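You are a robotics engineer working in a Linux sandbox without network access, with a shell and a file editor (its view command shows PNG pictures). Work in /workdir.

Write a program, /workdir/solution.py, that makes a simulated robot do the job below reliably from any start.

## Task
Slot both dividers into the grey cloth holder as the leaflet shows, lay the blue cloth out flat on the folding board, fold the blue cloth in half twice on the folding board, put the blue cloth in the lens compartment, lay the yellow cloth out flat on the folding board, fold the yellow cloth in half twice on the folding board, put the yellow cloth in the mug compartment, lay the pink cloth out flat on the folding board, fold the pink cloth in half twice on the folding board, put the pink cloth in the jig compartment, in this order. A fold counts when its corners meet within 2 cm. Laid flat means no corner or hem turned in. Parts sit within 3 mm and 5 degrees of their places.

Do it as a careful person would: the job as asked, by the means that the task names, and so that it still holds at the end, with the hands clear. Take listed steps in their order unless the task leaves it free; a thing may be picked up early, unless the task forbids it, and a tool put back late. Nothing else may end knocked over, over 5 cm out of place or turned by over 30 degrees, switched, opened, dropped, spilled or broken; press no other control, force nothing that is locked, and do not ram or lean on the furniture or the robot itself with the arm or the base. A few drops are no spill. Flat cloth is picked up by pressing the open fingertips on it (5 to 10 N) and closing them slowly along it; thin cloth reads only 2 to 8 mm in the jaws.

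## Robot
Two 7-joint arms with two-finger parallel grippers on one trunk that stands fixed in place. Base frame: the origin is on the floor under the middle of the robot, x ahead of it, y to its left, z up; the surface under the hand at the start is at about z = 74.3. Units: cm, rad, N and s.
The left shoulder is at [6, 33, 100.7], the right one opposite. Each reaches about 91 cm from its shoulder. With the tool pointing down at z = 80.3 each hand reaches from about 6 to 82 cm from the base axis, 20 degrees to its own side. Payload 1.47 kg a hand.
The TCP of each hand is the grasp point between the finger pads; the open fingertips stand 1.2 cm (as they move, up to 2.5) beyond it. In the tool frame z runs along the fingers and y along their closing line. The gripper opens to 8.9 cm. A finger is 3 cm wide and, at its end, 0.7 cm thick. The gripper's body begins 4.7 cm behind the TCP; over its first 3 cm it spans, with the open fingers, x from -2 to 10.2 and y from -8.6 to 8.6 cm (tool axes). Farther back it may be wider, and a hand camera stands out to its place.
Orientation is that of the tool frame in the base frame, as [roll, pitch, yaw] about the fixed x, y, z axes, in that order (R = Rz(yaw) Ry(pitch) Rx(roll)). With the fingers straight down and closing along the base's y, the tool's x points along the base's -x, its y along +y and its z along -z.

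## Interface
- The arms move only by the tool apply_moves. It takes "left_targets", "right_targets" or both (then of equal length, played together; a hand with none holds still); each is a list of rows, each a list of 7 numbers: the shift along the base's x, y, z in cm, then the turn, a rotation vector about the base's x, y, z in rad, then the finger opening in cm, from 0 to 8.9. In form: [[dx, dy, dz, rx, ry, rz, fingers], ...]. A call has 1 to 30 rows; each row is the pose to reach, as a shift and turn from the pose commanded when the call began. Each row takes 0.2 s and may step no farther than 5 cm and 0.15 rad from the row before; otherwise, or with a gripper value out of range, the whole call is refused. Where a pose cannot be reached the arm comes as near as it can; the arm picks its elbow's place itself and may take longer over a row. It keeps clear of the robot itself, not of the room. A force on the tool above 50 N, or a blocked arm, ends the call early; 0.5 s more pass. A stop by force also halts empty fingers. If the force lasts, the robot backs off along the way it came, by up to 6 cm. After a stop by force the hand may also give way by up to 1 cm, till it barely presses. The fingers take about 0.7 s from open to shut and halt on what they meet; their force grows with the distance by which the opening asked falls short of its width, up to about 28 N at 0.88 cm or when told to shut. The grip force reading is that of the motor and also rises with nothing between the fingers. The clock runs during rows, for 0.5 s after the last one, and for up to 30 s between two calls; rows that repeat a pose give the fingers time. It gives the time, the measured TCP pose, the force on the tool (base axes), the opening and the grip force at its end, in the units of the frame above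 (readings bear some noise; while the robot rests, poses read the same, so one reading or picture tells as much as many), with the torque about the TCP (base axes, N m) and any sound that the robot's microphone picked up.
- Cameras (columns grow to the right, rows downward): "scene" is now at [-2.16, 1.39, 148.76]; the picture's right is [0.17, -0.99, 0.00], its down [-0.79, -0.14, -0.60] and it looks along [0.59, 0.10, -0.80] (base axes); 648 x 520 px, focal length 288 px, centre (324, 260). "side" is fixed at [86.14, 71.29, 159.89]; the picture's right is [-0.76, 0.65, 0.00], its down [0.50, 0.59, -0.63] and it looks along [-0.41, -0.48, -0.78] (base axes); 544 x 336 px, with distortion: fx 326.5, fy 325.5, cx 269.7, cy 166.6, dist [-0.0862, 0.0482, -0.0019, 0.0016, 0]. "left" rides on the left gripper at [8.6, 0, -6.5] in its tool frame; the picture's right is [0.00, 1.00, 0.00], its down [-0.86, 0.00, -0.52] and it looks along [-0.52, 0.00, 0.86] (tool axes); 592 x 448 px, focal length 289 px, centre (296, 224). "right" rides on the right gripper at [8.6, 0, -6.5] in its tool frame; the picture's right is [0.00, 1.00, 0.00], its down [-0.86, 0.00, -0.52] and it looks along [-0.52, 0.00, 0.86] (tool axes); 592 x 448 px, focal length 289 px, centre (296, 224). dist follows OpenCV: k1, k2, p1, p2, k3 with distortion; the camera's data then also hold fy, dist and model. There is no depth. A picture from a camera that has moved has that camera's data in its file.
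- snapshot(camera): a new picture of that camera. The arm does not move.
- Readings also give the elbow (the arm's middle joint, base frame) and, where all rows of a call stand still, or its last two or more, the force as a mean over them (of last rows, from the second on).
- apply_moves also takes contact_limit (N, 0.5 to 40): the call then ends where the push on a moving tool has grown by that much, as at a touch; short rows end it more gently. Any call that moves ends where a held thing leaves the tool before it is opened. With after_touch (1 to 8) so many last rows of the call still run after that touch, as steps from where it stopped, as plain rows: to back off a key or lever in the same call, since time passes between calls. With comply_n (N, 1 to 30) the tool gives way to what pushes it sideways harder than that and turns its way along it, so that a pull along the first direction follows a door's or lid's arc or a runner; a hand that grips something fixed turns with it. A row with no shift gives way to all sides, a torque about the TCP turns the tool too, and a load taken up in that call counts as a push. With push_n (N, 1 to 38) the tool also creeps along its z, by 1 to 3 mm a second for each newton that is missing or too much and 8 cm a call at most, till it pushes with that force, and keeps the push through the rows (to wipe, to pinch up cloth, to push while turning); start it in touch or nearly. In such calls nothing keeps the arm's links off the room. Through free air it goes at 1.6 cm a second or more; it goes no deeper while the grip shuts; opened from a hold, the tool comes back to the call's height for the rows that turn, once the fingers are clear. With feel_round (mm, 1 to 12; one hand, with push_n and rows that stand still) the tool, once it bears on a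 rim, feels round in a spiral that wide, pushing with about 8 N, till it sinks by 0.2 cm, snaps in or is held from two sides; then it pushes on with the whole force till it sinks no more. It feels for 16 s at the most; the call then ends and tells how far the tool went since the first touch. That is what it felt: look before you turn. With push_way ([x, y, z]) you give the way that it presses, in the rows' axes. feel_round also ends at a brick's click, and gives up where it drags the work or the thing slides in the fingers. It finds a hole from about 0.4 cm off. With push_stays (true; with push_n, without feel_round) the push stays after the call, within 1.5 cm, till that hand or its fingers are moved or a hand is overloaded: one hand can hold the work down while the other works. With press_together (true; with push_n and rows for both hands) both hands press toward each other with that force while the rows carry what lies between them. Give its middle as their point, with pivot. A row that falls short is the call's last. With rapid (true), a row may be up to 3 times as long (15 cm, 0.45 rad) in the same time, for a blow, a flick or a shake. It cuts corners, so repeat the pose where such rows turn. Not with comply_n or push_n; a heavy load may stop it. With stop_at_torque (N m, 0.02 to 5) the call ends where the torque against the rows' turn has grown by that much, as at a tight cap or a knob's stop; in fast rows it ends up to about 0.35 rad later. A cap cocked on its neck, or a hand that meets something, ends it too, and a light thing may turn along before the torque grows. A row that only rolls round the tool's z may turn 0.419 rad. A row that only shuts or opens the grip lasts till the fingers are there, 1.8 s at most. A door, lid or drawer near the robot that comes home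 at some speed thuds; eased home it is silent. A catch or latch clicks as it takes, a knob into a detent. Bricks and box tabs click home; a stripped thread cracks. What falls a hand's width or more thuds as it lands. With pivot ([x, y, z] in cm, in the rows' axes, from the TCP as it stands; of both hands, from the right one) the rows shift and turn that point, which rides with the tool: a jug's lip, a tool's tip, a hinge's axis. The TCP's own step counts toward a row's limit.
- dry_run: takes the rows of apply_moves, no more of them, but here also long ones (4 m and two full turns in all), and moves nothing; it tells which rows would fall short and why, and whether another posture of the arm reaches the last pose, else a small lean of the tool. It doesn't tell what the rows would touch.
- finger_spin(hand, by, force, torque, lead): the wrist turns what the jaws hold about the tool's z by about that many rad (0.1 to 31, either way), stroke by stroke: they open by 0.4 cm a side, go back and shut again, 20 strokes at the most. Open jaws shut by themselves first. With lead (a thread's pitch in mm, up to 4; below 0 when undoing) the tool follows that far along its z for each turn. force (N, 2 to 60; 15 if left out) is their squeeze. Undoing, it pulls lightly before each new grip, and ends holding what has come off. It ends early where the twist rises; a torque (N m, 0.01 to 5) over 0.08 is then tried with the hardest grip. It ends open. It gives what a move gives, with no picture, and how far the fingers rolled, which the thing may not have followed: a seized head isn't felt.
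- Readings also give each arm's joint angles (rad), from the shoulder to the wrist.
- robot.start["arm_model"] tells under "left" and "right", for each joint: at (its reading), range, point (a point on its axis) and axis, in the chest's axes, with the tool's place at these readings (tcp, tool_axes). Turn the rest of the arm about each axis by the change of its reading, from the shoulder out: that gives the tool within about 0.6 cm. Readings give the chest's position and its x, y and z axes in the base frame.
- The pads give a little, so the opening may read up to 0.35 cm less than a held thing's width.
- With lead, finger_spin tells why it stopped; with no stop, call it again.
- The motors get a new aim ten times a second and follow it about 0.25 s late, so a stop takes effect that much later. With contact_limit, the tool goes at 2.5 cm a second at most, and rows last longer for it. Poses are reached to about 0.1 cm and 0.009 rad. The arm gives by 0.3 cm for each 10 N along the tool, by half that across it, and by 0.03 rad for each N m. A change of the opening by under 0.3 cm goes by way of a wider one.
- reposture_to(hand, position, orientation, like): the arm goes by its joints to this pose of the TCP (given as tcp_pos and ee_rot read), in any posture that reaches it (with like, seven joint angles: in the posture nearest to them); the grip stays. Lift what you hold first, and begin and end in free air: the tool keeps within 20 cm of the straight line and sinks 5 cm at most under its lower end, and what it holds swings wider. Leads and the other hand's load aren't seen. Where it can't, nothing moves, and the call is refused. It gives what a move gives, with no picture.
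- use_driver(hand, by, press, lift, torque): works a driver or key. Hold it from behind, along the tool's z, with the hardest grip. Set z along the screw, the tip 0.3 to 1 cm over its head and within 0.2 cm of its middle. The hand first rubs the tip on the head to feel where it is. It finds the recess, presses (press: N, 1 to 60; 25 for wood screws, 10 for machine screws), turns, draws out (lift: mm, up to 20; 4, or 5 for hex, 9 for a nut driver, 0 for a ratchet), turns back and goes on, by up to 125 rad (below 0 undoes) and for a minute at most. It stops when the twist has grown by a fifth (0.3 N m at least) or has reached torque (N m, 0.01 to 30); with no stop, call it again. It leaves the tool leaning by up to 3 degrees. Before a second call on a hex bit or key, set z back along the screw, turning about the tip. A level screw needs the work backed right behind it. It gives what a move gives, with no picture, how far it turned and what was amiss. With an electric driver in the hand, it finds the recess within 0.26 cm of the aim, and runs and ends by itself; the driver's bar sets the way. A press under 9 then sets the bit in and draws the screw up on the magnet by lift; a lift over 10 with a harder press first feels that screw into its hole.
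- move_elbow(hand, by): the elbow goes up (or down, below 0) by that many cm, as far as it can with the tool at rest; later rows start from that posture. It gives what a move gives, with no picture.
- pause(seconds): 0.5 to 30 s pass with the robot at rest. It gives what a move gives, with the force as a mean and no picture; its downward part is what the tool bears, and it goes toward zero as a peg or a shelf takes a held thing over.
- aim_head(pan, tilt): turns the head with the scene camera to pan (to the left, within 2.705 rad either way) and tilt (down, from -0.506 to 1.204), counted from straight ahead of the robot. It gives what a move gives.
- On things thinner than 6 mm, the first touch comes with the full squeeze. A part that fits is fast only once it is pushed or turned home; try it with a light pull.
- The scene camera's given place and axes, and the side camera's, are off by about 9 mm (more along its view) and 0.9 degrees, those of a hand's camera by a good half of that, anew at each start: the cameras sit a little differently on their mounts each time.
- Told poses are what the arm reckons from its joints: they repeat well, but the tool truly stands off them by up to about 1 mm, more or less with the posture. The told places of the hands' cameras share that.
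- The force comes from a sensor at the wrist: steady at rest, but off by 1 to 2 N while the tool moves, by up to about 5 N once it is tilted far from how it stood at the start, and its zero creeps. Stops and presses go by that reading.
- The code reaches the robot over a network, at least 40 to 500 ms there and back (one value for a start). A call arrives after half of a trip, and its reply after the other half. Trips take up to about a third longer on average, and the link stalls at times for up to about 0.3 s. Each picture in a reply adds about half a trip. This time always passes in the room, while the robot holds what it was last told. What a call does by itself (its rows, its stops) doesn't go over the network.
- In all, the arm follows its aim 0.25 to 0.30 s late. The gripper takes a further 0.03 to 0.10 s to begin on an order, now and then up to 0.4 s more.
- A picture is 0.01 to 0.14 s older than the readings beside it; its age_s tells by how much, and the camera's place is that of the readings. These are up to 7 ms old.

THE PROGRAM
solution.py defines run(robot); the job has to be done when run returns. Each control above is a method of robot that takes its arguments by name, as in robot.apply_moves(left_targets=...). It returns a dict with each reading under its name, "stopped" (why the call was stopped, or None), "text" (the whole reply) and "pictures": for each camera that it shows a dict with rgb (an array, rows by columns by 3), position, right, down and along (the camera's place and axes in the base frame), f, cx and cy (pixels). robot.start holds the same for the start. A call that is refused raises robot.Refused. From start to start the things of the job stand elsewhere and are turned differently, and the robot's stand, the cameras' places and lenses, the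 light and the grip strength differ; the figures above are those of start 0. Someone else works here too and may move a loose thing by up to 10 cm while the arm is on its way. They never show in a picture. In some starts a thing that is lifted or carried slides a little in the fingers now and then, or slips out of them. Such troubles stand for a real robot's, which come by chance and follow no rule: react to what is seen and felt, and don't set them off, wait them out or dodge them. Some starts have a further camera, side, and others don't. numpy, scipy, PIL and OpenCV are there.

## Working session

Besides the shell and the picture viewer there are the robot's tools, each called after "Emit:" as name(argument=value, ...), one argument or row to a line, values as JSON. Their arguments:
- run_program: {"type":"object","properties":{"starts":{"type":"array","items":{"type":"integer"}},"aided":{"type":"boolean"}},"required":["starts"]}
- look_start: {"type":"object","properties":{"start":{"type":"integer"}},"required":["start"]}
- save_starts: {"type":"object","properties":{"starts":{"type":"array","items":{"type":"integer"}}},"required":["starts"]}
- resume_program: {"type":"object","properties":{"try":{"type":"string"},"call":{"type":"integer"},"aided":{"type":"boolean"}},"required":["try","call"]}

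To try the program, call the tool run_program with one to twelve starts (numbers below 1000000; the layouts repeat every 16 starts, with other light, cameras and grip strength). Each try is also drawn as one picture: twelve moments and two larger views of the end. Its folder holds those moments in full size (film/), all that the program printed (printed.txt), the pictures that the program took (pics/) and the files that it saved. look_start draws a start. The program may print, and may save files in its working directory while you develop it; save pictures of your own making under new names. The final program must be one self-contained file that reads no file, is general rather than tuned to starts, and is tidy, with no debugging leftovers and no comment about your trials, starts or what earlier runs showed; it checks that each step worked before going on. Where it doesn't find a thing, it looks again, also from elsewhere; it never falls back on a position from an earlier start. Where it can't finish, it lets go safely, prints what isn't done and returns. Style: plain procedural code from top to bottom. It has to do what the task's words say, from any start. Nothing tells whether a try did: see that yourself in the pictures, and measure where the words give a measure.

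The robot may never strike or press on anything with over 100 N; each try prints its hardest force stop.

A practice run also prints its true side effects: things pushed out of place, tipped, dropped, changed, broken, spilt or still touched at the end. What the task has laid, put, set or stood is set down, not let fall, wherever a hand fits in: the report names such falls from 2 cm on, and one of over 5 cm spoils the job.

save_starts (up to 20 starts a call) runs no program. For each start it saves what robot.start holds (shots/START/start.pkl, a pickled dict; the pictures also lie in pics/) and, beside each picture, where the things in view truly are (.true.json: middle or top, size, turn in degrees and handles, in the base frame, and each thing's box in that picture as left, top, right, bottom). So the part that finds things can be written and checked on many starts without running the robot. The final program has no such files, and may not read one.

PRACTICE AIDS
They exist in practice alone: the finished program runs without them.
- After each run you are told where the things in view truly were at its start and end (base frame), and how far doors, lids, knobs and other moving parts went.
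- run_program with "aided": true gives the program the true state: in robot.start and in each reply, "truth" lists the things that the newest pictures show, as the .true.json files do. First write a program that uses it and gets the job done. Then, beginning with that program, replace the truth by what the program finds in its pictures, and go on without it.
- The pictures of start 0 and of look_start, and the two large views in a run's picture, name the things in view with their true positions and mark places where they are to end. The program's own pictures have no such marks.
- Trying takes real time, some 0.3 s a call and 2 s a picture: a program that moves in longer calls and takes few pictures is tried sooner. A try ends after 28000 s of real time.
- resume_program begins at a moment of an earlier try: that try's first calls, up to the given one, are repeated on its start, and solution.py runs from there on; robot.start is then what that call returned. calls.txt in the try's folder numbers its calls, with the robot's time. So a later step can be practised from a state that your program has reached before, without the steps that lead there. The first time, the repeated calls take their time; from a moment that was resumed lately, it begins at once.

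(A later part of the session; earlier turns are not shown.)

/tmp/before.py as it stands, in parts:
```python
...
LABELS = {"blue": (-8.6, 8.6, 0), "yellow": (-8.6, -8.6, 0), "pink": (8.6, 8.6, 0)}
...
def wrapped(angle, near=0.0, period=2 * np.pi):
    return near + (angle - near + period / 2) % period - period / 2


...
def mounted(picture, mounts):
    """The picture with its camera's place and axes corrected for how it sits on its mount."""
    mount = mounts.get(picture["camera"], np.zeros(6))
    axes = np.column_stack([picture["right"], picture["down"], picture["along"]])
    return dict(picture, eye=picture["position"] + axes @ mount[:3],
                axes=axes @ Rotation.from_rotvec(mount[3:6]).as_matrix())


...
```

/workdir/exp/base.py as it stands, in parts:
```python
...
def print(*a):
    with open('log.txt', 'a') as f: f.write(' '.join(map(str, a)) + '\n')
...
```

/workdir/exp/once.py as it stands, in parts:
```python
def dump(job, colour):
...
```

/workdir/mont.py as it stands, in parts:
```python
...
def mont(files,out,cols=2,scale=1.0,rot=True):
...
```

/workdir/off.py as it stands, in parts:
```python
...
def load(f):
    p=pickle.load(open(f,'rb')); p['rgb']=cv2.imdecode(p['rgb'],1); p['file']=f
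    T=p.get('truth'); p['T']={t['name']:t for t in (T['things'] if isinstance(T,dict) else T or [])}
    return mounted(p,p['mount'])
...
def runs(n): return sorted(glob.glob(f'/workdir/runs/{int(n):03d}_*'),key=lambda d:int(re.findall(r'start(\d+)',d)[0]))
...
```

```bash
cd /workdir; ls runs/060_start309 runs/060_start309/film; ls runs/060_start309/pics | grep png | tail -40; tail -70 runs/060_start309/calls.txt | cut -c1-220; cat mont.py
```

```text
runs/060_start309:
calls.txt
film
film.png
pics
printed.txt
solution.py

runs/060_start309/film:
00_0s.png
01_27s.png
02_81s.png
03_113s.png
04_184s.png
05_253s.png
06_394s.png
07_550s.png
08_680s.png
09_757s.png
10_813s.png
11_839s.png
260_right.png
297_left.png
299_left.png
300_right.png
311_left.png
312_right.png
315_left.png
316_right.png
328_left.png
329_right.png
339_left.png
340_right.png
349_left.png
350_right.png
354_left.png
363_right.png
371_left.png
380_left.png
382_left.png
392_left.png
411_right.png
414_right.png
423_scene.png
425_left.png
438_left.png
440_left.png
442_left.png
446_left.png
456_left.png
459_scene.png
461_scene.png
463_scene.png
465_scene.png
467_scene.png
473_left.png
478_left.png
483_left.png
485_left.png
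488_right.png
491_left.png
368 745.6 s apply_moves
369 749.4 s apply_moves
370 750.9 s apply_moves
371 752.1 s apply_moves
372 753.1 s apply_moves
373 755.0 s apply_moves
374 757.1 s reposture_to
375 757.2 s snapshot
376 759.7 s apply_moves
377 759.8 s snapshot
378 762.9 s apply_moves
379 763.9 s apply_moves
380 767.1 s apply_moves
381 772.1 s apply_moves
382 777.4 s apply_moves
383 779.1 s apply_moves
384 783.1 s apply_moves
385 784.7 s apply_moves
386 786.1 s apply_moves
387 787.5 s apply_moves
388 788.5 s apply_moves
389 790.9 s apply_moves
390 790.9 s snapshot
391 792.8 s apply_moves
392 792.9 s snapshot
393 795.0 s apply_moves
394 795.0 s snapshot
395 797.5 s apply_moves
396 798.7 s reposture_to
397 798.8 s snapshot
398 801.3 s apply_moves
399 802.3 s apply_moves
400 803.7 s apply_moves
401 804.5 s apply_moves
402 805.3 s apply_moves
403 806.7 s apply_moves
404 808.1 s apply_moves
405 808.2 s snapshot
406 809.1 s apply_moves
407 809.2 s snapshot
408 810.7 s aim_head
409 810.7 s snapshot
410 812.5 s aim_head
411 812.6 s snapshot
412 814.6 s aim_head
413 814.7 s snapshot
414 817.0 s aim_head
415 817.1 s snapshot
416 818.9 s aim_head
417 819.7 s apply_moves
418 820.5 s apply_moves
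419 820.7 s snapshot
420 821.5 s apply_moves
421 822.4 s apply_moves
422 822.6 s snapshot
423 823.4 s apply_moves
424 824.3 s apply_moves
425 824.4 s snapshot
426 827.7 s apply_moves
427 827.8 s snapshot
428 829.3 s apply_moves
429 830.9 s apply_moves
430 830.9 s snapshot
431 832.4 s apply_moves
432 835.2 s apply_moves
433 835.2 s snapshot
434 836.5 s apply_moves
435 837.3 s apply_moves
436 838.5 s apply_moves
437 839.3 s apply_moves
import cv2,numpy as np,sys,os
def mont(files,out,cols=2,scale=1.0,rot=True):
    ims=[]
    for f in files:
        im=cv2.imread(f) if isinstance(f,str) else f
        if rot and isinstance(f,str) and ('_left' in f or '_right' in f): im=im[::-1,::-1].copy()
        im=cv2.resize(im,None,fx=scale,fy=scale,interpolation=cv2.INTER_CUBIC if scale>1 else cv2.INTER_AREA)
        if isinstance(f,str): cv2.putText(im,os.path.basename(f)[:-4],(5,15),0,0.5,(0,255,255),1)
        ims.append(im)
    H=max(i.shape[0] for i in ims);W=max(i.shape[1] for i in ims)
    rows=-(-len(ims)//cols)
    o=np.zeros((rows*H,cols*W,3),np.uint8)
    for k,im in enumerate(ims): o[k//cols*H:k//cols*H+im.shape[0],k%cols*W:k%cols*W+im.shape[1]]=im
    cv2.imwrite(out,o)
if __name__=='__main__':
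    mont(sys.argv[4:],sys.argv[1],int(sys.argv[2]),float(sys.argv[3]))
```

View /workdir/runs/060_start309/film.png

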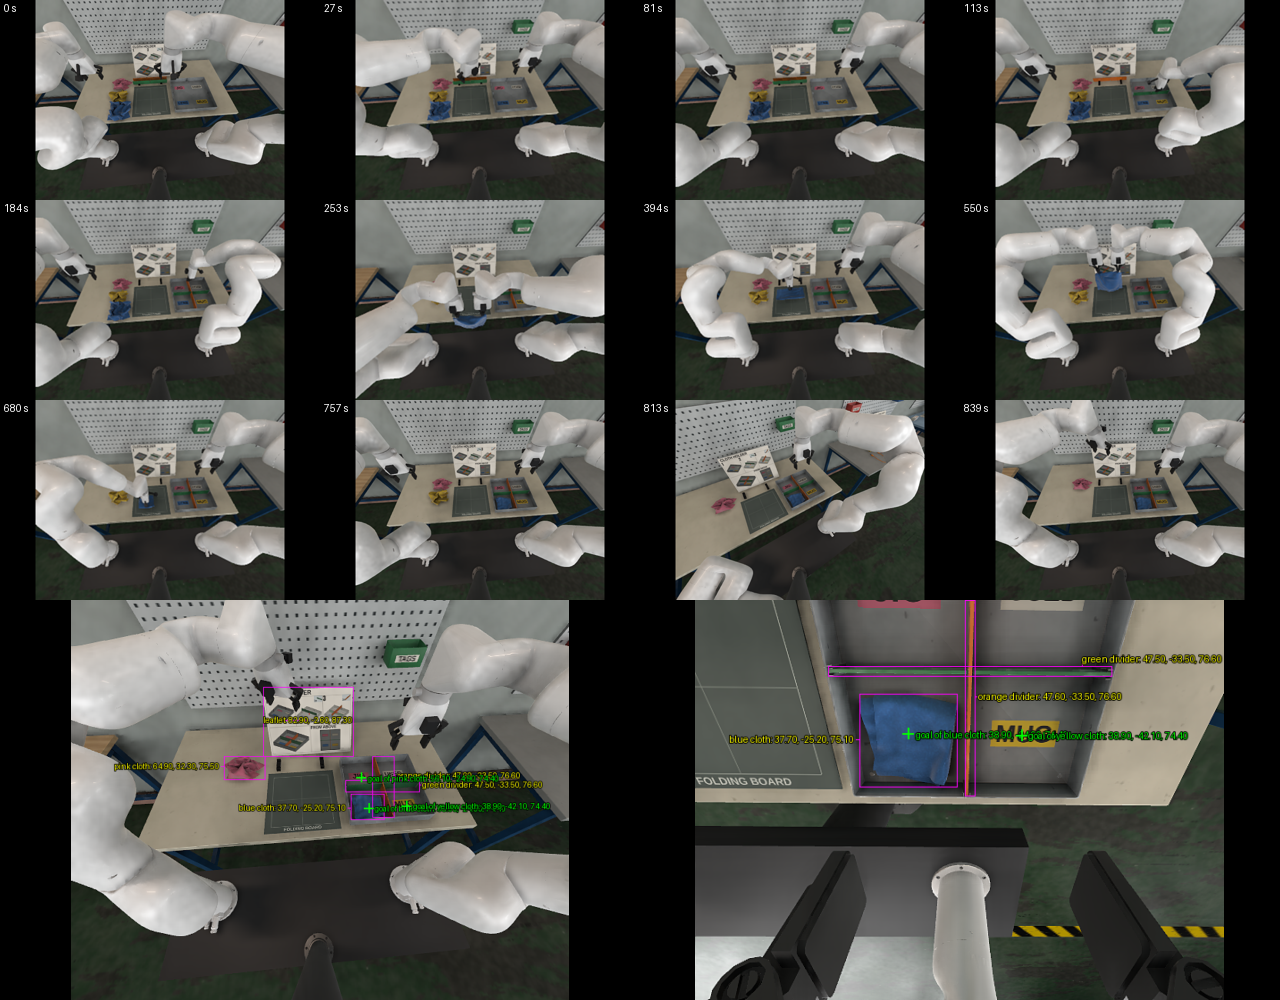

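```bash
cd /workdir; python3 - <<'E'
from mont import mont
import json
d='runs/060_start309/pics/'
fs=['425_left','438_left','440_left','442_left','446_left','456_left','459_scene','461_scene','463_scene']
for f in fs:
    j=json.load(open(d+f+'.json')); print(f,{k:j[k] for k in j if k in('position','along')})
mont([d+f+'.png' for f in fs],'m309.png',3,0.8)
E
cat src/10_motion.py | sed -n '1,400p' | grep -n "def " ; sed -n '/^def park/,/^def /p' src/*.py; sed -n '/^def look_at/,/^def /p' src/*.py
```

```text
425_left {'position': [50.09, 34.53, 120.45], 'along': [-0.2117, -0.0079, -0.9773]}
438_left {'position': [44.86, 3.49, 120.44], 'along': [-0.1713, 0.1291, -0.9768]}
440_left {'position': [41.42, 19.73, 126.4], 'along': [-0.2011, 0.073, -0.9768]}
442_left {'position': [33.17, 36.85, 132.41], 'along': [-0.2105, -0.0293, -0.9771]}
446_left {'position': [16.3, 45.94, 132.43], 'along': [-0.1321, -0.1626, -0.9778]}
456_left {'position': [0.79, 50.04, 105.16], 'along': [0.2138, -0.4251, -0.8795]}
459_scene {'position': [-2.57, -0.52, 148.19], 'along': [0.5379, -0.0369, -0.8422]}
461_scene {'position': [-3.11, 2.85, 148.19], 'along': [0.5003, 0.2011, -0.8422]}
463_scene {'position': [-3.56, -3.79, 148.19], 'along': [0.4684, -0.2671, -0.8422]}
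1:def swung(q, pivot, turn):
7:def drawn_back(opening):
14:def connect(robot):
26:def take_readings(job, reply):
36:def azimuth(job, hand, point):
41:def stretch(job, hand, q):
49:def within_reach(job, hand, q):
59:def fell_short(reply):
63:def send(job, rows, **options):
71:def row_between(start, end):
77:def commanded(job, hand):
82:def move(job, ways, step=4.3, turn=0.13, hold=0, **options):
102:def set_fingers(job, hands, opening, rows=1, **options):
108:def touch_down(job, hand, lowest, force=3.0, step=0.25):
115:def rise(job, hands, z, **options):
119:def untwist(job, hand):
def parked(job, hand):
    """A pose that leaves the board to the other hand and in view of the head."""
    place = from_frame(job["board"], [-3, 36 * SIDE[hand], 30])
    return pose(place, place[2], azimuth(job, hand, place), opening=WIDE)


def park(job, hands=HANDS):
def look_at(job, hand, target, height=34.0, yaw=None, slant=(0.0, 0.0)):
    ahead = azimuth(job, hand, target)
    yaw = ahead if yaw is None else wrapped(yaw, ahead)
    for _ in range(2):
        arrived = move(job, {hand: viewing_pose(job, hand, target, height, yaw, slant)}, hold=2)
        untwist(job, hand)
        if arrived:
            break
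    return look(job, hand)


def colourfulness(view, colour):
```

View /workdir/m309.png

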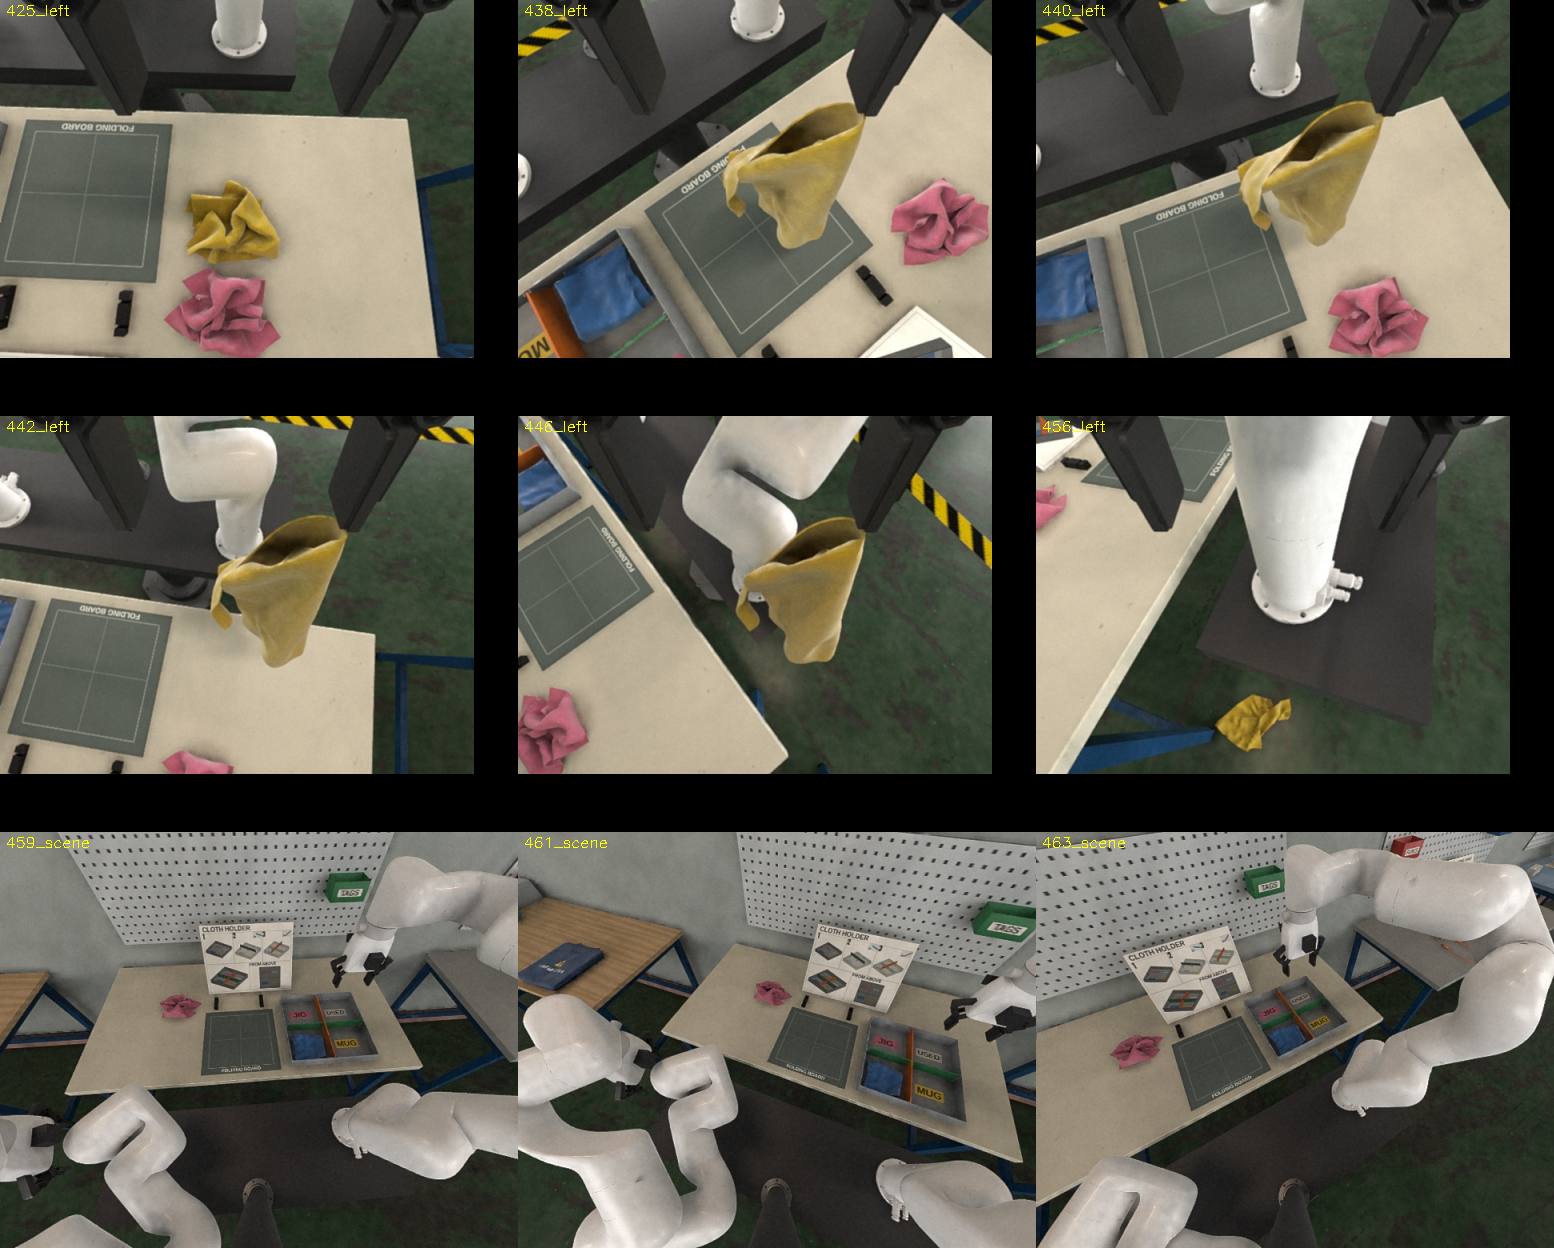

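```bash
cd /workdir; cat src/20_camera.py; sed -n '/^def layer_corners/,$p' src/45_outline.py; cat off.py; nproc
```

```text
# ---------------------------------------------------------------- seeing

def photo(job, camera):
    return dict(job["robot"].snapshot(camera=camera)["pictures"][camera], camera=camera)


def mounted(picture, mounts):
    """The picture with its camera's place and axes corrected for how it sits on its mount."""
    mount = mounts.get(picture["camera"], np.zeros(6))
    axes = np.column_stack([picture["right"], picture["down"], picture["along"]])
    return dict(picture, eye=picture["position"] + axes @ mount[:3],
                axes=axes @ Rotation.from_rotvec(mount[3:6]).as_matrix())


def look(job, camera):
    return mounted(photo(job, camera), job["mount"])


def project(view, points):
    local = (np.asarray(points, float) - view["eye"]) @ view["axes"]
    return local[..., :2] / np.maximum(local[..., 2:], 1e-3) * view["f"] + [view["cx"], view["cy"]] - 0.5


def rays(view, pixels):
    flat = (np.asarray(pixels, float) + 0.5 - [view["cx"], view["cy"]]) / view["f"]
    return np.concatenate([flat, np.ones_like(flat[..., :1])], axis=-1) @ view["axes"].T


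def on_level(view, pixels, z):
    way = rays(view, pixels)
    return view["eye"] + way * (z - view["eye"][2]) / way[..., 2:]


def in_picture(view, pixels, margin=2):
    size = np.array(view["rgb"].shape[1::-1])
    return np.all((pixels >= margin) & (pixels <= size - 1 - margin), axis=-1)


def level_grid(low, high, z, per_cm):
    """Points of a level rectangle, with x along the columns and y along the rows."""
    xs, ys = np.meshgrid(*(np.arange(a, b, 1 / per_cm) for a, b in zip(low, high)))
    return np.dstack([xs, ys, np.full_like(xs, z)])


def resample(view, image, points):
    """What an image of this view shows at a grid of points, and which of them it shows."""
    pixels = np.clip(project(view, points), -9, 9999).astype(np.float32)
    return cv2.remap(image, pixels[..., 0], pixels[..., 1], cv2.INTER_LINEAR), in_picture(view, pixels)


def viewing_pose(job, hand, target, height, yaw, slant):
    """A pose whose camera looks down on the target past the open fingers, as steeply as it can."""
    target = np.asarray(target, float)[:3]
    outward = heading(azimuth(job, hand, target))
    for more in np.arange(0, 0.8, 0.04):
        q = pose((0, 0), 0, yaw, 0.33 * heading(yaw) + slant + more * outward, WIDE)
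        axes = tool_axes(q)
        q[:3] = target - axes @ (height * np.array([-np.sin(0.33), 0, np.cos(0.33)]) + CAMERA_AT)
        if stretch(job, hand, q) < ARM_LENGTH - 3:
            break
    return q


def look_at(job, hand, target, height=34.0, yaw=None, slant=(0.0, 0.0)):
    ahead = azimuth(job, hand, target)
    yaw = ahead if yaw is None else wrapped(yaw, ahead)
    for _ in range(2):
        arrived = move(job, {hand: viewing_pose(job, hand, target, height, yaw, slant)}, hold=2)
        untwist(job, hand)
        if arrived:
            break
    return look(job, hand)


def colourfulness(view, colour):
    """Per pixel, the saturation if the hue is that of the named colour, and else zero."""
    hue, spread = HUES[colour]
    hsv = cv2.cvtColor(cv2.GaussianBlur(view["rgb"].astype(np.float32), (0, 0), 0.7), cv2.COLOR_RGB2HSV)
    near = np.abs(wrapped(hsv[..., 0], hue, 360) - hue) < spread
    return hsv[..., 1] * near * (hsv[..., 2] > 20)


def patches(mask, least):
    """Outlines of a mask's patches of at least so many pixels, the largest first."""
    found = cv2.findContours(mask.astype(np.uint8), cv2.RETR_EXTERNAL, cv2.CHAIN_APPROX_NONE)[0]
    return sorted((c[:, 0] for c in found if cv2.contourArea(c) >= least), key=cv2.contourArea, reverse=True)


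def middle_of(outline):
    moments = cv2.moments(np.asarray(outline, np.float32))
    return np.array([moments["m10"], moments["m01"]]) / moments["m00"]


def layer_corners(view, colour, place, outward):
    """The corners that show of a folded cloth's layers, near a place where they point in a direction.

    Those that stick out are tips of the outline. That of the top layer, which comes first, is where two edges meet that
    shade what is below; if it is curled, it is where such an edge crosses the diagonal."""
    points = level_grid(place[:2] - 8, place[:2] + 8, place[2], 15)
    covered = cv2.fillPoly(np.zeros(points.shape[:2], np.float32),
                           patches(resample(view, cloth_share(view, colour), points)[0] > 0.5, 0)[:1], 1)
    inner = cv2.erode(covered, np.ones((3, 3)))
    light = resample(view, np.log(view["rgb"].astype(np.float32).max(axis=2) + 5), points)[0]
    fine, coarse, rim = (np.dstack(np.gradient(image)[::-1]) for image in (
        blurred_within(light, inner, 1.2), blurred_within(light, inner, 3.5), cv2.GaussianBlur(covered, (0, 0), 1.2)))
    grain = np.median(np.append(np.abs(fine - coarse)[inner > 0], 0))
    sharp = np.clip(1 - 1.25 * np.linalg.norm(coarse, axis=2) / (np.linalg.norm(fine, axis=2) + 1e-6), 0, 1)
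    shading = np.float32(fine * (sharp * inner)[..., None] / max(0.005, 3 * grain))
    arms = np.zeros((2, *light.shape))
    for (arm, side), askew in itertools.product(zip(arms, (1, -1)), np.linspace(-0.4, 0.4, 13)):
        facing, line = outward + side * np.pi / 4 + askew, np.zeros((101, 101), np.float32)
        cv2.line(line, (50, 50), np.int32(50.5 + 49 * heading(facing + side * np.pi / 2)), 1)
        edges = np.clip(-(shading + 6 * rim) @ heading(facing), 0, 1)
        np.maximum(arm, cv2.filter2D(edges, -1, line / line.sum()), out=arm)
    disc = cv2.getStructuringElement(cv2.MORPH_ELLIPSE, (15, 15))
    near = np.linalg.norm(points - place, axis=2) < 4.5

    def peaks(image, least):
        return points[near & (image > least) & (image == cv2.dilate(image, np.ones((7, 7)))), :2]

    def set_back(corner):
        steps = np.arange(0.6, 3.6, 1 / 15)
        fan = corner - steps[:, None, None] * [heading(outward + askew) for askew in (-0.25, 0, 0.25)]
        strength = np.linalg.norm(shading, axis=2) * (shading @ heading(outward) < 0)
        met = map_coordinates(strength, 15 * (fan - points[0, 0, :2]).T[::-1], order=1)
        return corner - (np.median(met.max(axis=1)) > 1.7) * np.median(steps[met.argmax(axis=1)]) * heading(outward)

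    squares = sorted(peaks(cv2.GaussianBlur(arms.min(axis=0), (0, 0), 1.2), 0.65), key=lambda p: p @ heading(outward))
    return [*map(set_back, squares[:1]), *peaks(covered * cv2.filter2D(1 - covered, -1, disc / disc.sum()), 0.6)]


def gap_between(corners):
    """How far the farthest two of these corners lie apart."""
    return max((np.linalg.norm(a - b) for a in corners for b in corners), default=CLOTH)


"""offline helpers: loads src/*.py into this namespace"""
import glob,pickle,os,sys,re
exec(''.join(open(f).read() for f in sorted(glob.glob('/workdir/src/*.py'))))
from mont import mont
np.set_printoptions(precision=2,suppress=True,linewidth=200)
def load(f):
    p=pickle.load(open(f,'rb')); p['rgb']=cv2.imdecode(p['rgb'],1); p['file']=f
    T=p.get('truth'); p['T']={t['name']:t for t in (T['things'] if isinstance(T,dict) else T or [])}
    return mounted(p,p['mount'])
def loadall(d): return [load(f) for f in sorted(glob.glob(d+'/p[0-9]*.pkl'))]
def runs(n): return sorted(glob.glob(f'/workdir/runs/{int(n):03d}_*'),key=lambda d:int(re.findall(r'start(\d+)',d)[0]))
def up(im):
    """level grid image (x cols, y rows) -> robot's view (x up, y left), BGR"""
    im=im.swapaxes(0,1)[::-1,::-1]
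    return np.ascontiguousarray(im[...,::-1]) if im.ndim==3 else cv2.cvtColor(np.ascontiguousarray(im),cv2.COLOR_GRAY2BGR)
def label(im,t,y=14): cv2.putText(im,str(t),(3,y),0,0.45,(0,0,0),3); cv2.putText(im,str(t),(3,y),0,0.45,(0,255,255),1); return im
def pic(p): return label(np.ascontiguousarray(p['rgb'][::-1,::-1,::-1] if p['camera']!='scene' else p['rgb'][...,::-1]),f"{p['file'][-17:-4]} {p['tag']}")
2
```

```bash
cd /workdir; cat src/00_head.py src/10_motion.py; sed -n '/^def park(/,/^def /p' src/*.py; grep -n "^def " src/45_outline.py src/30_survey.py
```

```text
"""Slot two dividers into the cloth holder, then lay out, fold and stow three cloths.

A hand pose is the vector (x, y, z, yaw, lean x, lean y, opening): the place of the shut
fingertips, the direction in which the hand camera stands out, the angle by which the
fingers point away from straight down, and the finger opening. Units are cm, rad and N.
"""
import contextlib
import itertools

import cv2
import numpy as np
from scipy.ndimage import gaussian_filter1d, map_coordinates, maximum_filter1d
from scipy.optimize import least_squares
from scipy.spatial.transform import Rotation

# The robot.
HANDS = ("left", "right")
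SIDE = {"left": 1, "right": -1}
OTHER = {"left": "right", "right": "left"}
TIP = 2.45              # shut fingertips beyond the TCP
WIDE = 8.9              # full finger opening
FINGER = 3.0            # width of a finger
FINGER_LINK = 5.5       # the fingers swing on links this long, and so draw back as they open
HAND_LENGTH = 27.15     # fingertips to wrist, along the tool
WRIST_OFFSET = 7.6      # tool axis to wrist
ARM_LENGTH = 64.9       # shoulder to wrist, stretched
HANDS_APART = 13.0      # least distance between the shut hands
PLATFORM = 16.1         # front edge of the plate that the arms stand on
DOWN = [0, 0, -1]
UP = np.array([0, 0, 1])
CAMERA_AT = np.array([8.6, 0.0, -6.5 - TIP])    # from the fingertips, in tool axes

# The things.
WORK_LEVEL = 74.3       # rough height of the work surface, till it has been touched
BOARD = 32.0
BOARD_THICK = 0.3
CLOTH = 26.0
LAYER = 0.146           # thickness of a cloth under a light touch
GRID = 13.23            # spacing of the white lines on the folding board
HOLDER = 34.2
HOLDER_FLOOR = 0.1      # above the top of the board
DIVIDER_LENGTH = 33.8
DIVIDER_THICK = 0.4
DIVIDER_HEIGHT = 4.5
PATIENCE = 7200         # seconds after which no cloth is begun anew
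BITE = 4.7              # from a cloth's edge to the inner finger, for a pinch
INSET = 1.6             # from the other edge to the middle of the fingers
HANG = 23.0             # of a cloth, below the fingers that hold its hem
SCOOP_ROLL = 0.62       # of the hand that grips a cloth at the table's edge
SCOOP_DEPTH = 3.15      # from the cloth's edge to those fingertips
CREEP = 0.9             # of the inner layers towards the open end, as a strip is folded
HOOK_ROLLS = (0.34, 0.26, 0.19, 0.14, 0.1, 0.07, 0.045, 0.02, 0, -0.03)     # of a hand that feels for the top layer
DIP = 0.11              # tilt at which a divider's first end goes into its slot
SLOTS = {"green": np.pi / 2, "orange": 0.0}     # in the leaflet's order, as yaw in the holder
NOTCH = {"green": 1, "orange": -1}              # up or down
SEARCH_PLACES = [(0, 0, 0), (0, 32, 0), (20, 32, 0), (0, 55, 0), (0, -37, 0), (20, 0, 0)]       # round the board
LABELS = {"blue": (-8.6, 8.6, 0), "yellow": (-8.6, -8.6, 0), "pink": (8.6, 8.6, 0)}
HUES = {"blue": (214, 22), "yellow": (46, 15), "pink": (350, 22), "green": (133, 32), "orange": (21, 10)}
TINTS = {"blue": (-1, 0, 1), "yellow": (0.4, 0.6, -1.2), "pink": (1, -1.5, 0.5)}      # weights of red, green, blue


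class Unfinished(Exception):
    """A step of the job could not be completed."""


# ---------------------------------------------------------------- geometry

def unit(v):
    return np.asarray(v, float) / max(np.linalg.norm(v), 1e-9)


def heading(angle):
    return np.array([np.cos(angle), np.sin(angle)])


def bearing(v):
    return np.arctan2(v[1], v[0])


def wrapped(angle, near=0.0, period=2 * np.pi):
    return near + (angle - near + period / 2) % period - period / 2


def from_frame(frame, points):
    """Base coordinates of points given in a level frame (x, y, z, yaw)."""
    return Rotation.from_euler("z", frame[3]).apply(np.array(points, float)) + frame[:3]


def into_frame(frame, points):
    return Rotation.from_euler("z", -frame[3]).apply(np.array(points, float) - frame[:3])


def pose(xy, z, yaw, lean=(0.0, 0.0), opening=0.0):
    return np.array([xy[0], xy[1], z, yaw, lean[0], lean[1], opening], float)


def changed(q, xy=None, z=None, yaw=None, lean=None, opening=None, by=None):
    q = np.array(q, float)
    for where, value in ((slice(0, 2), xy), (2, z), (3, yaw), (slice(4, 6), lean), (6, opening)):
        if value is not None:
            q[where] = value
    if by is not None:
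        q[:len(by)] += by
    return q


def tool_axes(q):
    turn = Rotation.from_rotvec([q[5], -q[4], 0]) * Rotation.from_euler("z", q[3])
    return turn.as_matrix() * [1, -1, -1]


def pose_of(tip, axes, near_yaw, opening):
    down = axes[:, 2]
    lean = unit(down[:2]) * np.arctan2(np.hypot(*down[:2]), -down[2])
    out = Rotation.from_rotvec([-lean[1], lean[0], 0]).apply(axes[:, 0].copy())
    return pose(tip, tip[2], wrapped(bearing(out), near_yaw), lean, opening)


def swung(q, pivot, turn):
    """A pose, turned about a point by a rotation vector."""
    rotation = Rotation.from_rotvec(turn)
    return pose_of(pivot + rotation.apply(q[:3] - pivot), rotation.as_matrix() @ tool_axes(q), q[3] + turn[2], q[6])


def drawn_back(opening):
    """How much shorter the fingers are at an opening than at their longest."""
    return FINGER_LINK - np.sqrt(FINGER_LINK ** 2 - (opening / 2 - 0.9) ** 2)


# ---------------------------------------------------------------- moving

def connect(robot):
    """The record of all that is known of the robot and the things."""
    start = robot.start
    job = {"robot": robot, "pose": {}, "aim": {}, "shoulder": {}, "mount": {}, "slotted": 0}
    job["opening"] = {h: min(start[h + "_opening"], WIDE) for h in HANDS}
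    for hand in HANDS:
        joint = np.array(start["arm_model"][hand]["point"][0])
        job["shoulder"][hand] = start["chest position"] + joint @ np.array(start["chest axes"])
    take_readings(job, start)
    return job


def take_readings(job, reply):
    job["reply"] = reply
    for hand in HANDS:
        axes = Rotation.from_euler("xyz", reply[hand + "_ee_rot"]).as_matrix()
        tip = reply[hand + "_tcp_pos"] + TIP * axes[:, 2]
        near = azimuth(job, hand, tip) + SIDE[hand] * reply[hand + "_joint angles"][6]
        job["pose"][hand] = pose_of(tip, axes, near, job["opening"][hand])
    return reply


def azimuth(job, hand, point):
    """Direction from the shoulder to a point: the yaw at which the wrist is in mid range."""
    return bearing(np.asarray(point)[:2] - job["shoulder"][hand][:2])


def stretch(job, hand, q):
    """Distance from the shoulder to the wrist at a pose."""
    down = tool_axes(q)[:, 2]
    span = q[:3] - HAND_LENGTH * down - job["shoulder"][hand]
    along = span @ down
    return np.hypot(along, np.linalg.norm(span - along * down) - WRIST_OFFSET)


def within_reach(job, hand, q):
    """The pose, leaning no more than the arm needs to get there."""
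    q = np.array(q, float)
    for _ in range(25):
        if stretch(job, hand, q) < ARM_LENGTH - 2.5:
            break
        q[4:6] += 0.03 * heading(azimuth(job, hand, q))
    return q


def fell_short(reply):
    return bool(reply["stopped"]) or "out of reach" in reply["text"]


def send(job, rows, **options):
    for hand in rows:
        job["opening"][hand] = rows[hand][-1][6]
        job["aim"].pop(hand, None)
    targets = {h + "_targets": np.array(rows[h], float).tolist() for h in rows}
    return take_readings(job, job["robot"].apply_moves(**targets, **options))


def row_between(start, end):
    first, last = tool_axes(start), tool_axes(end)
    shift = end[:3] - start[:3] - TIP * (last - first)[:, 2]
    return [*shift, *Rotation.from_matrix(last @ first.T).as_rotvec(), np.clip(end[6], 0, WIDE)]


def commanded(job, hand):
    """The pose that the hand was last told to take, as far as that is known."""
    return job["aim"].get(hand, job["pose"][hand])


def move(job, ways, step=4.3, turn=0.13, hold=0, **options):
    """Take each hand through its poses, in time with the other. True if it got to the end."""
    ways = {h: np.vstack([commanded(job, h), way]) for h, way in ways.items()}
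    legs = np.diff(np.array(list(ways.values())), axis=1)
    counts = np.maximum(np.linalg.norm(legs[..., :3], axis=2) / step,
                        np.linalg.norm(legs[..., 3:6], axis=2) / turn).max(axis=0)
    times = [i + k / n for i, n in enumerate(counts.astype(int) + 1) for k in range(1, n + 1)]
    times += times[-1:] * hold
    for part in np.array_split(times, (len(times) + 29) // 30):
        poses = {h: np.transpose([np.interp(part, range(len(way)), c) for c in way.T]) for h, way in ways.items()}
        rows = {h: [row_between(commanded(job, h), q) for q in poses[h]] for h in ways}
        if fell_short(send(job, rows, **options)):
            return False
        for hand in ways:
            lag = job["pose"][hand] - poses[hand][-1]
            if np.abs(lag[:3]).max() < 0.25 and np.abs(lag[3:6]).max() < 0.025:
                job["aim"][hand] = poses[hand][-1] + 0.4 * lag
    return True


def set_fingers(job, hands, opening, rows=1, **options):
    """Open or shut the fingers evenly over some rows, with the arms at rest."""
    steps = {h: np.linspace(job["opening"][h], opening, rows + 1)[1:] for h in hands}
    return send(job, {h: [[0] * 6 + [w] for w in steps[h]] for h in hands}, **options)


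def touch_down(job, hand, lowest, force=3.0, step=0.25):
    """Lower the hand till it meets something. The fingertips' height then, or None."""
    if move(job, {hand: changed(commanded(job, hand), z=lowest)}, step=step, contact_limit=force):
        return None
    return job["pose"][hand][2]


def rise(job, hands, z, **options):
    move(job, {h: changed(commanded(job, h), z=max(z, job["pose"][h][2])) for h in hands}, **options)


def untwist(job, hand):
    """Bring an arm that has wound itself up back to its plain posture, with the hand where it is."""
    joints, ahead = job["reply"][hand + "_joint angles"], azimuth(job, hand, job["pose"][hand])
    if max(abs(joints[0] - ahead), abs(joints[2]), abs(joints[4])) > 1.2:
        like = [ahead, 0, 0, joints[3], 0, abs(joints[5]), SIDE[hand] * (job["pose"][hand][3] - ahead)]
        with contextlib.suppress(job["robot"].Refused):
            take_readings(job, job["robot"].reposture_to(
                hand=hand, position=job["reply"][hand + "_tcp_pos"], orientation=job["reply"][hand + "_ee_rot"],
                like=[float(angle) for angle in like]))
            job["aim"].pop(hand, None)


def park(job, hands=HANDS):
    ways = {h: parked(job, h) for h in hands}
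    ways = {h: q for h, q in ways.items() if np.linalg.norm((q - job["pose"][h])[:3]) > 2}
    if ways:
        move(job, ways)
    for hand in hands:
        untwist(job, hand)


def head_search(job, finder):
src/45_outline.py:3:def cross(a, b):
src/45_outline.py:7:def area_of(outline):
src/45_outline.py:11:def depth_in(outline, point):
src/45_outline.py:16:def blurred_within(image, part, blur):
src/45_outline.py:21:def cloth_share(view, colour):
src/45_outline.py:32:def evenly_spaced(outline):
src/45_outline.py:40:def cloth_outline(view, colour, z):
src/45_outline.py:55:def fitted_line(points):
src/45_outline.py:63:def stretch_of(outline, first, last):
src/45_outline.py:67:def corners_of(outline):
src/45_outline.py:83:def edges_of(outline):
src/45_outline.py:98:def quadrangle(outline):
src/45_outline.py:110:def edge_towards(figure, direction):
src/45_outline.py:116:def side_lengths(figure):
src/45_outline.py:120:def fills(outline, sides, slack):
src/45_outline.py:129:def tips_of(outline):
src/45_outline.py:138:def lies_flat(outline, leeway=0.0):
src/45_outline.py:145:def layer_corners(view, colour, place, outward):
src/45_outline.py:183:def gap_between(corners):
src/30_survey.py:3:def thin_lines(view):
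src/30_survey.py:10:def find_board(view, levels):
src/30_survey.py:31:def board_crossings(view, frame):
src/30_survey.py:61:def find_labels(view, z):
src/30_survey.py:75:def holder_frame(labels):
src/30_survey.py:87:def calibrate(job, sightings):
src/30_survey.py:108:def parked(job, hand):
src/30_survey.py:114:def park(job, hands=HANDS):
src/30_survey.py:123:def head_search(job, finder):
src/30_survey.py:137:def hand_search(job, finder, places):
src/30_survey.py:148:def locate_board(job):
src/30_survey.py:165:def locate_holder(job):
src/30_survey.py:176:def views_round(job, hand, frame, height):
src/30_survey.py:184:def front_edge(job, pictures):
src/30_survey.py:195:def survey(job):
```

Emit:
save_starts(
  starts=[300,301,302,303,304,305,306,307,308,309,310,311],
)

```text
shots/300: start.pkl, pics/000_scene.true.json, pics/000_right.true.json, pics/000_left.true.json, pics/000_side.true.json
shots/301: start.pkl, pics/000_scene.true.json, pics/000_right.true.json, pics/000_left.true.json, pics/000_side.true.json
shots/302: start.pkl, pics/000_scene.true.json, pics/000_right.true.json, pics/000_left.true.json, pics/000_side.true.json
shots/303: start.pkl, pics/000_scene.true.json, pics/000_right.true.json, pics/000_left.true.json, pics/000_side.true.json
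shots/304: start.pkl, pics/000_scene.true.json, pics/000_right.true.json, pics/000_left.true.json, pics/000_side.true.json
shots/305: start.pkl, pics/000_scene.true.json, pics/000_right.true.json, pics/000_left.true.json, pics/000_side.true.json
shots/306: start.pkl, pics/000_scene.true.json, pics/000_right.true.json, pics/000_left.true.json, pics/000_side.true.json
shots/307: start.pkl, pics/000_scene.true.json, pics/000_right.true.json, pics/000_left.true.json, pics/000_side.true.json
shots/308: start.pkl, pics/000_scene.true.json, pics/000_right.true.json, pics/000_left.true.json, pics/000_side.true.json
shots/309: start.pkl, pics/000_scene.true.json, pics/000_right.true.json, pics/000_left.true.json, pics/000_side.true.json
shots/310: start.pkl, pics/000_scene.true.json, pics/000_right.true.json, pics/000_left.true.json, pics/000_side.true.json
shots/311: start.pkl, pics/000_scene.true.json, pics/000_right.true.json, pics/000_left.true.json, pics/000_side.true.json
```

```bash
cd /workdir; cat runs/060_start309/pics/414_right.json; python3 -c "
import json
t=json.load(open('shots/309/pics/000_scene.true.json'))
print(json.dumps(t)[:1500])"
cat > rp.py <<'E'
from off import *
import json
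def truth(s):
    T={}
    for f in glob.glob(f'shots/{s}/pics/*.true.json'):
        t=json.load(open(f)); t=t['things'] if isinstance(t,dict) else t
        T.update({x['name']:x for x in t})
    return T
def seq(d):
    out=[]
    for f in sorted(glob.glob(d+'/pics/*.png'),key=lambda f:int(os.path.basename(f).split('_')[0])):
        j=json.load(open(f[:-4]+'.json')); cam=os.path.basename(f)[:-4].split('_')[1]
        if 'position' not in j: continue
        j={k:(np.array(v) if isinstance(v,list) else v) for k,v in j.items()}
        j.update(camera=cam,file=f,n=int(os.path.basename(f).split('_')[0]))
        w=np.cos(.214)*j['along']-np.sin(.214)*j['down']
        j['w']=w
        out.append(j)
    return out
def view(j):
    return mounted(dict(j,rgb=cv2.imread(j['file'])[...,::-1].copy()),{})
if __name__=='__main__':
    for d in runs(60):
        s=int(d[-3:]); S=seq(d)
        txt=''
        for j in S:
            if j['camera'] in('scene','side'): txt+='S '; continue
            h=(j['position'][2]-75.0)/-j['w'][2]
            txt+='%s%d '%(j['camera'][0],round(h))
        print(s,len(S),txt[:1500] if s in(303,309) else '')
E
python3 rp.py
```

```text
{"position": [32.53, -18.89, 93.93], "right": [0.4694, -0.8829, -0.0019], "down": [-0.8625, -0.4589, 0.2135], "along": [-0.1894, -0.0986, -0.9769], "f": 289.3, "cx": 296.0, "cy": 224.0, "age_s": 0.038}{"time_s": 0.0, "things": [{"name": "green divider", "centre": [64.0, 3.5, 76.6], "size": [33.8, 0.4, 4.5], "yaw": -90.0, "tilt": 0, "foot_top_z": [74.4, 78.9], "box": [252, 206, 343, 220]}, {"name": "orange divider", "centre": [68.0, 3.5, 76.6], "size": [33.8, 0.4, 4.5], "yaw": -90.0, "tilt": 0, "foot_top_z": [74.4, 78.9], "box": [253, 199, 342, 211]}, {"name": "blue cloth", "centre": [35.7, 30.3, 75.4], "corners":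 [[27.9, 39.1, 74.1], [29.2, 20.8, 74.1], [43.4, 21.1, 75.8], [43.9, 39.5, 76.7]], "top_z": 78.3, "own_corners": [[42.7, 25.4, 74.1], [43.9, 39.5, 76.7], [27.9, 39.1, 74.1], [29.2, 20.8, 74.1]], "lies_open": 0.44, "box": [186, 262, 249, 315]}, {"name": "folding board", "top": [45.0, 3.5, 74.3], "size": [32.0, 32.0], "yaw": 90.0}, {"name": "lens compartment", "top": [38.9, -24.9, 74.4], "size": [16.6, 16.6], "yaw": 90.0}, {"name": "yellow cloth", "centre": [49.8, 33.5, 75.5], "corners": [[44.6, 39.2, 74.1], [44.1, 24.5, 74.1], [55.0, 25.5, 76.7], [55.0, 42.1, 74.7]], "top_z": 78.5, "own_corners": [[44.1, 24.5, 74.1], [53.7, 24.6, 74.1], [55.0, 40.8, 74.1], [44.6, 39.2, 74.1]], "lies_open": 0.31, "box": [190, 234, 242, 266]}, {"name": "mug compartment", "top": [38.9, -42.1, 74.4], "size": [16.6, 16.6], "yaw": 90.0}, {"name": "pink cloth", "centre": [65.0, 32.4, 75.5], "corners": [[60.4, 24.2, 74.1], [67.0, 21.6, 74.2], [72.0, 38.5, 74.8], [59.6, 39.9, 74.1]], "top_z": 79.0, "own_corners": [[60.4, 24.2, 74.1], [67.0, 21.6, 74.2], [68.9, 42.7, 74.3], [59.6, 39.9, 74.1]
300 342 
301 296 
302 324 
303 104 S l34 r33 S S S S l37 l37 l37 l37 r37 r37 r37 r37 r29 r29 r29 r29 S r34 r34 S r34 r34 S l45 l45 l45 l19 r19 l45 l19 r19 l15 r15 l10 r10 l20 r20 l37 l42 l19 l30 l19 r42 r42 r30 r19 S l45 l45 l51 l45 l19 r19 l45 l45 l19 r19 l45 l45 l19 r19 l15 r15 l10 r10 l20 r20 l38 l42 l19 l30 l19 r42 r42 r30 r19 S l45 l45 l45 l19 r19 l45 l19 r19 l15 r15 l10 r10 l20 r20 l20 r20 l38 l42 l19 l30 l19 r42 r30 r19 
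304 99 
305 190 
306 245 
307 285 
308 243 
309 84 S l38 r43 S S S S l37 l37 l37 l37 r37 r37 r37 r37 r29 r29 r29 r29 S r34 r34 S r34 r34 S l45 l45 l19 r19 l45 l19 r19 l15 r15 l10 r10 l20 r20 l45 l46 l15 l45 l19 r19 l45 l19 r19 l15 r15 l10 r11 l20 r20 l20 r20 l20 r20 l38 r42 l19 l30 l19 l42 r30 r19 S l45 l45 l51 l57 l57 l31 S S S S S l31 l31 l31 l45 r45 l45 
310 106 
311 319 
```

```bash
cd /workdir; cat > rp2.py <<'E'
from rp import *
import collections
tot=collections.Counter(); R=[]
for d in runs(60):
    s=int(d[-3:]); S=seq(d); T=truth(s)
    bz=T['folding board']['top'][2]; bxy=np.array(T['folding board']['top'][:2]); fw=wrapped(np.radians(T['folding board']['yaw']),0,np.pi/2)
    comp={c:np.array(T[n+' compartment']['top'][:2]) for c,n in zip(LABELS,('lens','mug','jig'))}
    hy=np.radians(T['lens compartment']['yaw'])
    for j in S:
        j['h']=(j['position'][2]-bz-0.7)/-j['w'][2]; j['t']=j['position']+j['h']*j['w']
        if j['camera'] in('scene','side'): j['h']=99
    txt='';i=next(k for k,j in enumerate(S) if k>20 and 44<j['h']<47)
    H=lambda k:S[k]['h'] if k<len(S) else 99
    while i<len(S):
        h=H(i)
        if 14<h<16.5 and 14<H(i+1)<16.5 and S[i]['camera']!=S[i+1]['camera']:
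            if H(i+2)>13: txt+='h';i+=2;continue
            i+=4;n=0
            while 18.5<H(i)<22 and 18.5<H(i+1)<22: i+=2;n+=1
            ok=36<H(i)<39.5
            txt+=('F' if ok else 'm')+str(n-1); R.append(dict(s=s,kind='F1',ok=ok,j=S[i-2:i],fw=fw,bxy=bxy,bz=bz)); continue
        if 18<h<20 and 18<H(i+1)<20 and S[i]['camera']!=S[i+1]['camera']:
            if not 14<H(i+2)<16.5: txt+='s'
            i+=2;continue
        if 29<h<31:
            col=[c for c in comp if np.linalg.norm(S[i]['t'][:2]-comp[c])<3]
            k=i+1
            while 35<H(k)<37: k+=1
            close=18<H(k)<20
            if col:
                ok=close and H(k+1)==99
                txt+=('Z | ' if ok else 'y ' if close else 'x ')
                R.append(dict(s=s,kind='S',ok=ok,col=col[0],far=S[k-1],j=S[k] if close else None,c=comp[col[0]],hy=hy,bz=bz))
            else:
                ok=close and 41<H(k+1)<43
                txt+='G' if ok else 'g ' if close else 'f '
                R.append(dict(s=s,kind='F2',ok=ok,far=S[k-1],j=S[k] if close else None,fw=fw,bz=bz))
            i=k+close;continue
        i+=1
    print(s,np.round(bxy),txt); tot.update(c for c in txt if c.isalpha())
print(tot)
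pickle.dump(R,open('R60.pkl','wb'))
E
python3 rp2.py
```

```text
300 [50. 14.] ssm2sF0Gx ssssF0GZ | sF0GZ | shm3sF1Gx ssssssssssssssssssssssm0sF1GZ | 
301 [ 40. -32.] sssssm2sF1g sF0GZ | ssF1f sF2g sF0g sm3sF0GZ | sF2sF1GZ | 
302 [50.  8.] sF2Gy ssssm1ssF1Gy sF1Gy ssF0Gx sssssssF1g sm1sm0sF1Gy ssm0
303 [55.  4.] sF0GZ | ssF0GZ | sF1GZ | 
304 [50. 14.] sF1GZ | sF0GZ | sF0GZ | 
305 [50. -2.] sm0sm1sF1GZ | ssshhF1GZ | sF1g sssF1GZ | 
306 [ 40. -22.] ssF0Gy sssssm1ssssssssF1Gx sssF0GZ | sm3sF1GZ | 
307 [50. 14.] sm0sm0sF0f sshF0g ssm2sF1GZ | ssssm0sF1GZ | sF0Gy sssF0GZ | 
308 [45. -6.] sF0GZ | ssF0f sssssssssm1sF0Gy ssssssF0GZ | sF2GZ | 
309 [45.  4.] sm0sF2GZ | 
310 [50.  4.] sF1GZ | sF1GZ | shF0GZ | 
311 [45. -2.] sF1GZ | sF0f sm0sF1g sF1Gx sm0ssF0GZ | sm0sF1Gy ssssF1g ssm1sF0GZ | 
Counter({'s': 166, 'F': 56, 'G': 43, 'Z': 30, 'm': 23, 'g': 8, 'y': 8, 'x': 5, 'h': 5, 'f': 4})
```

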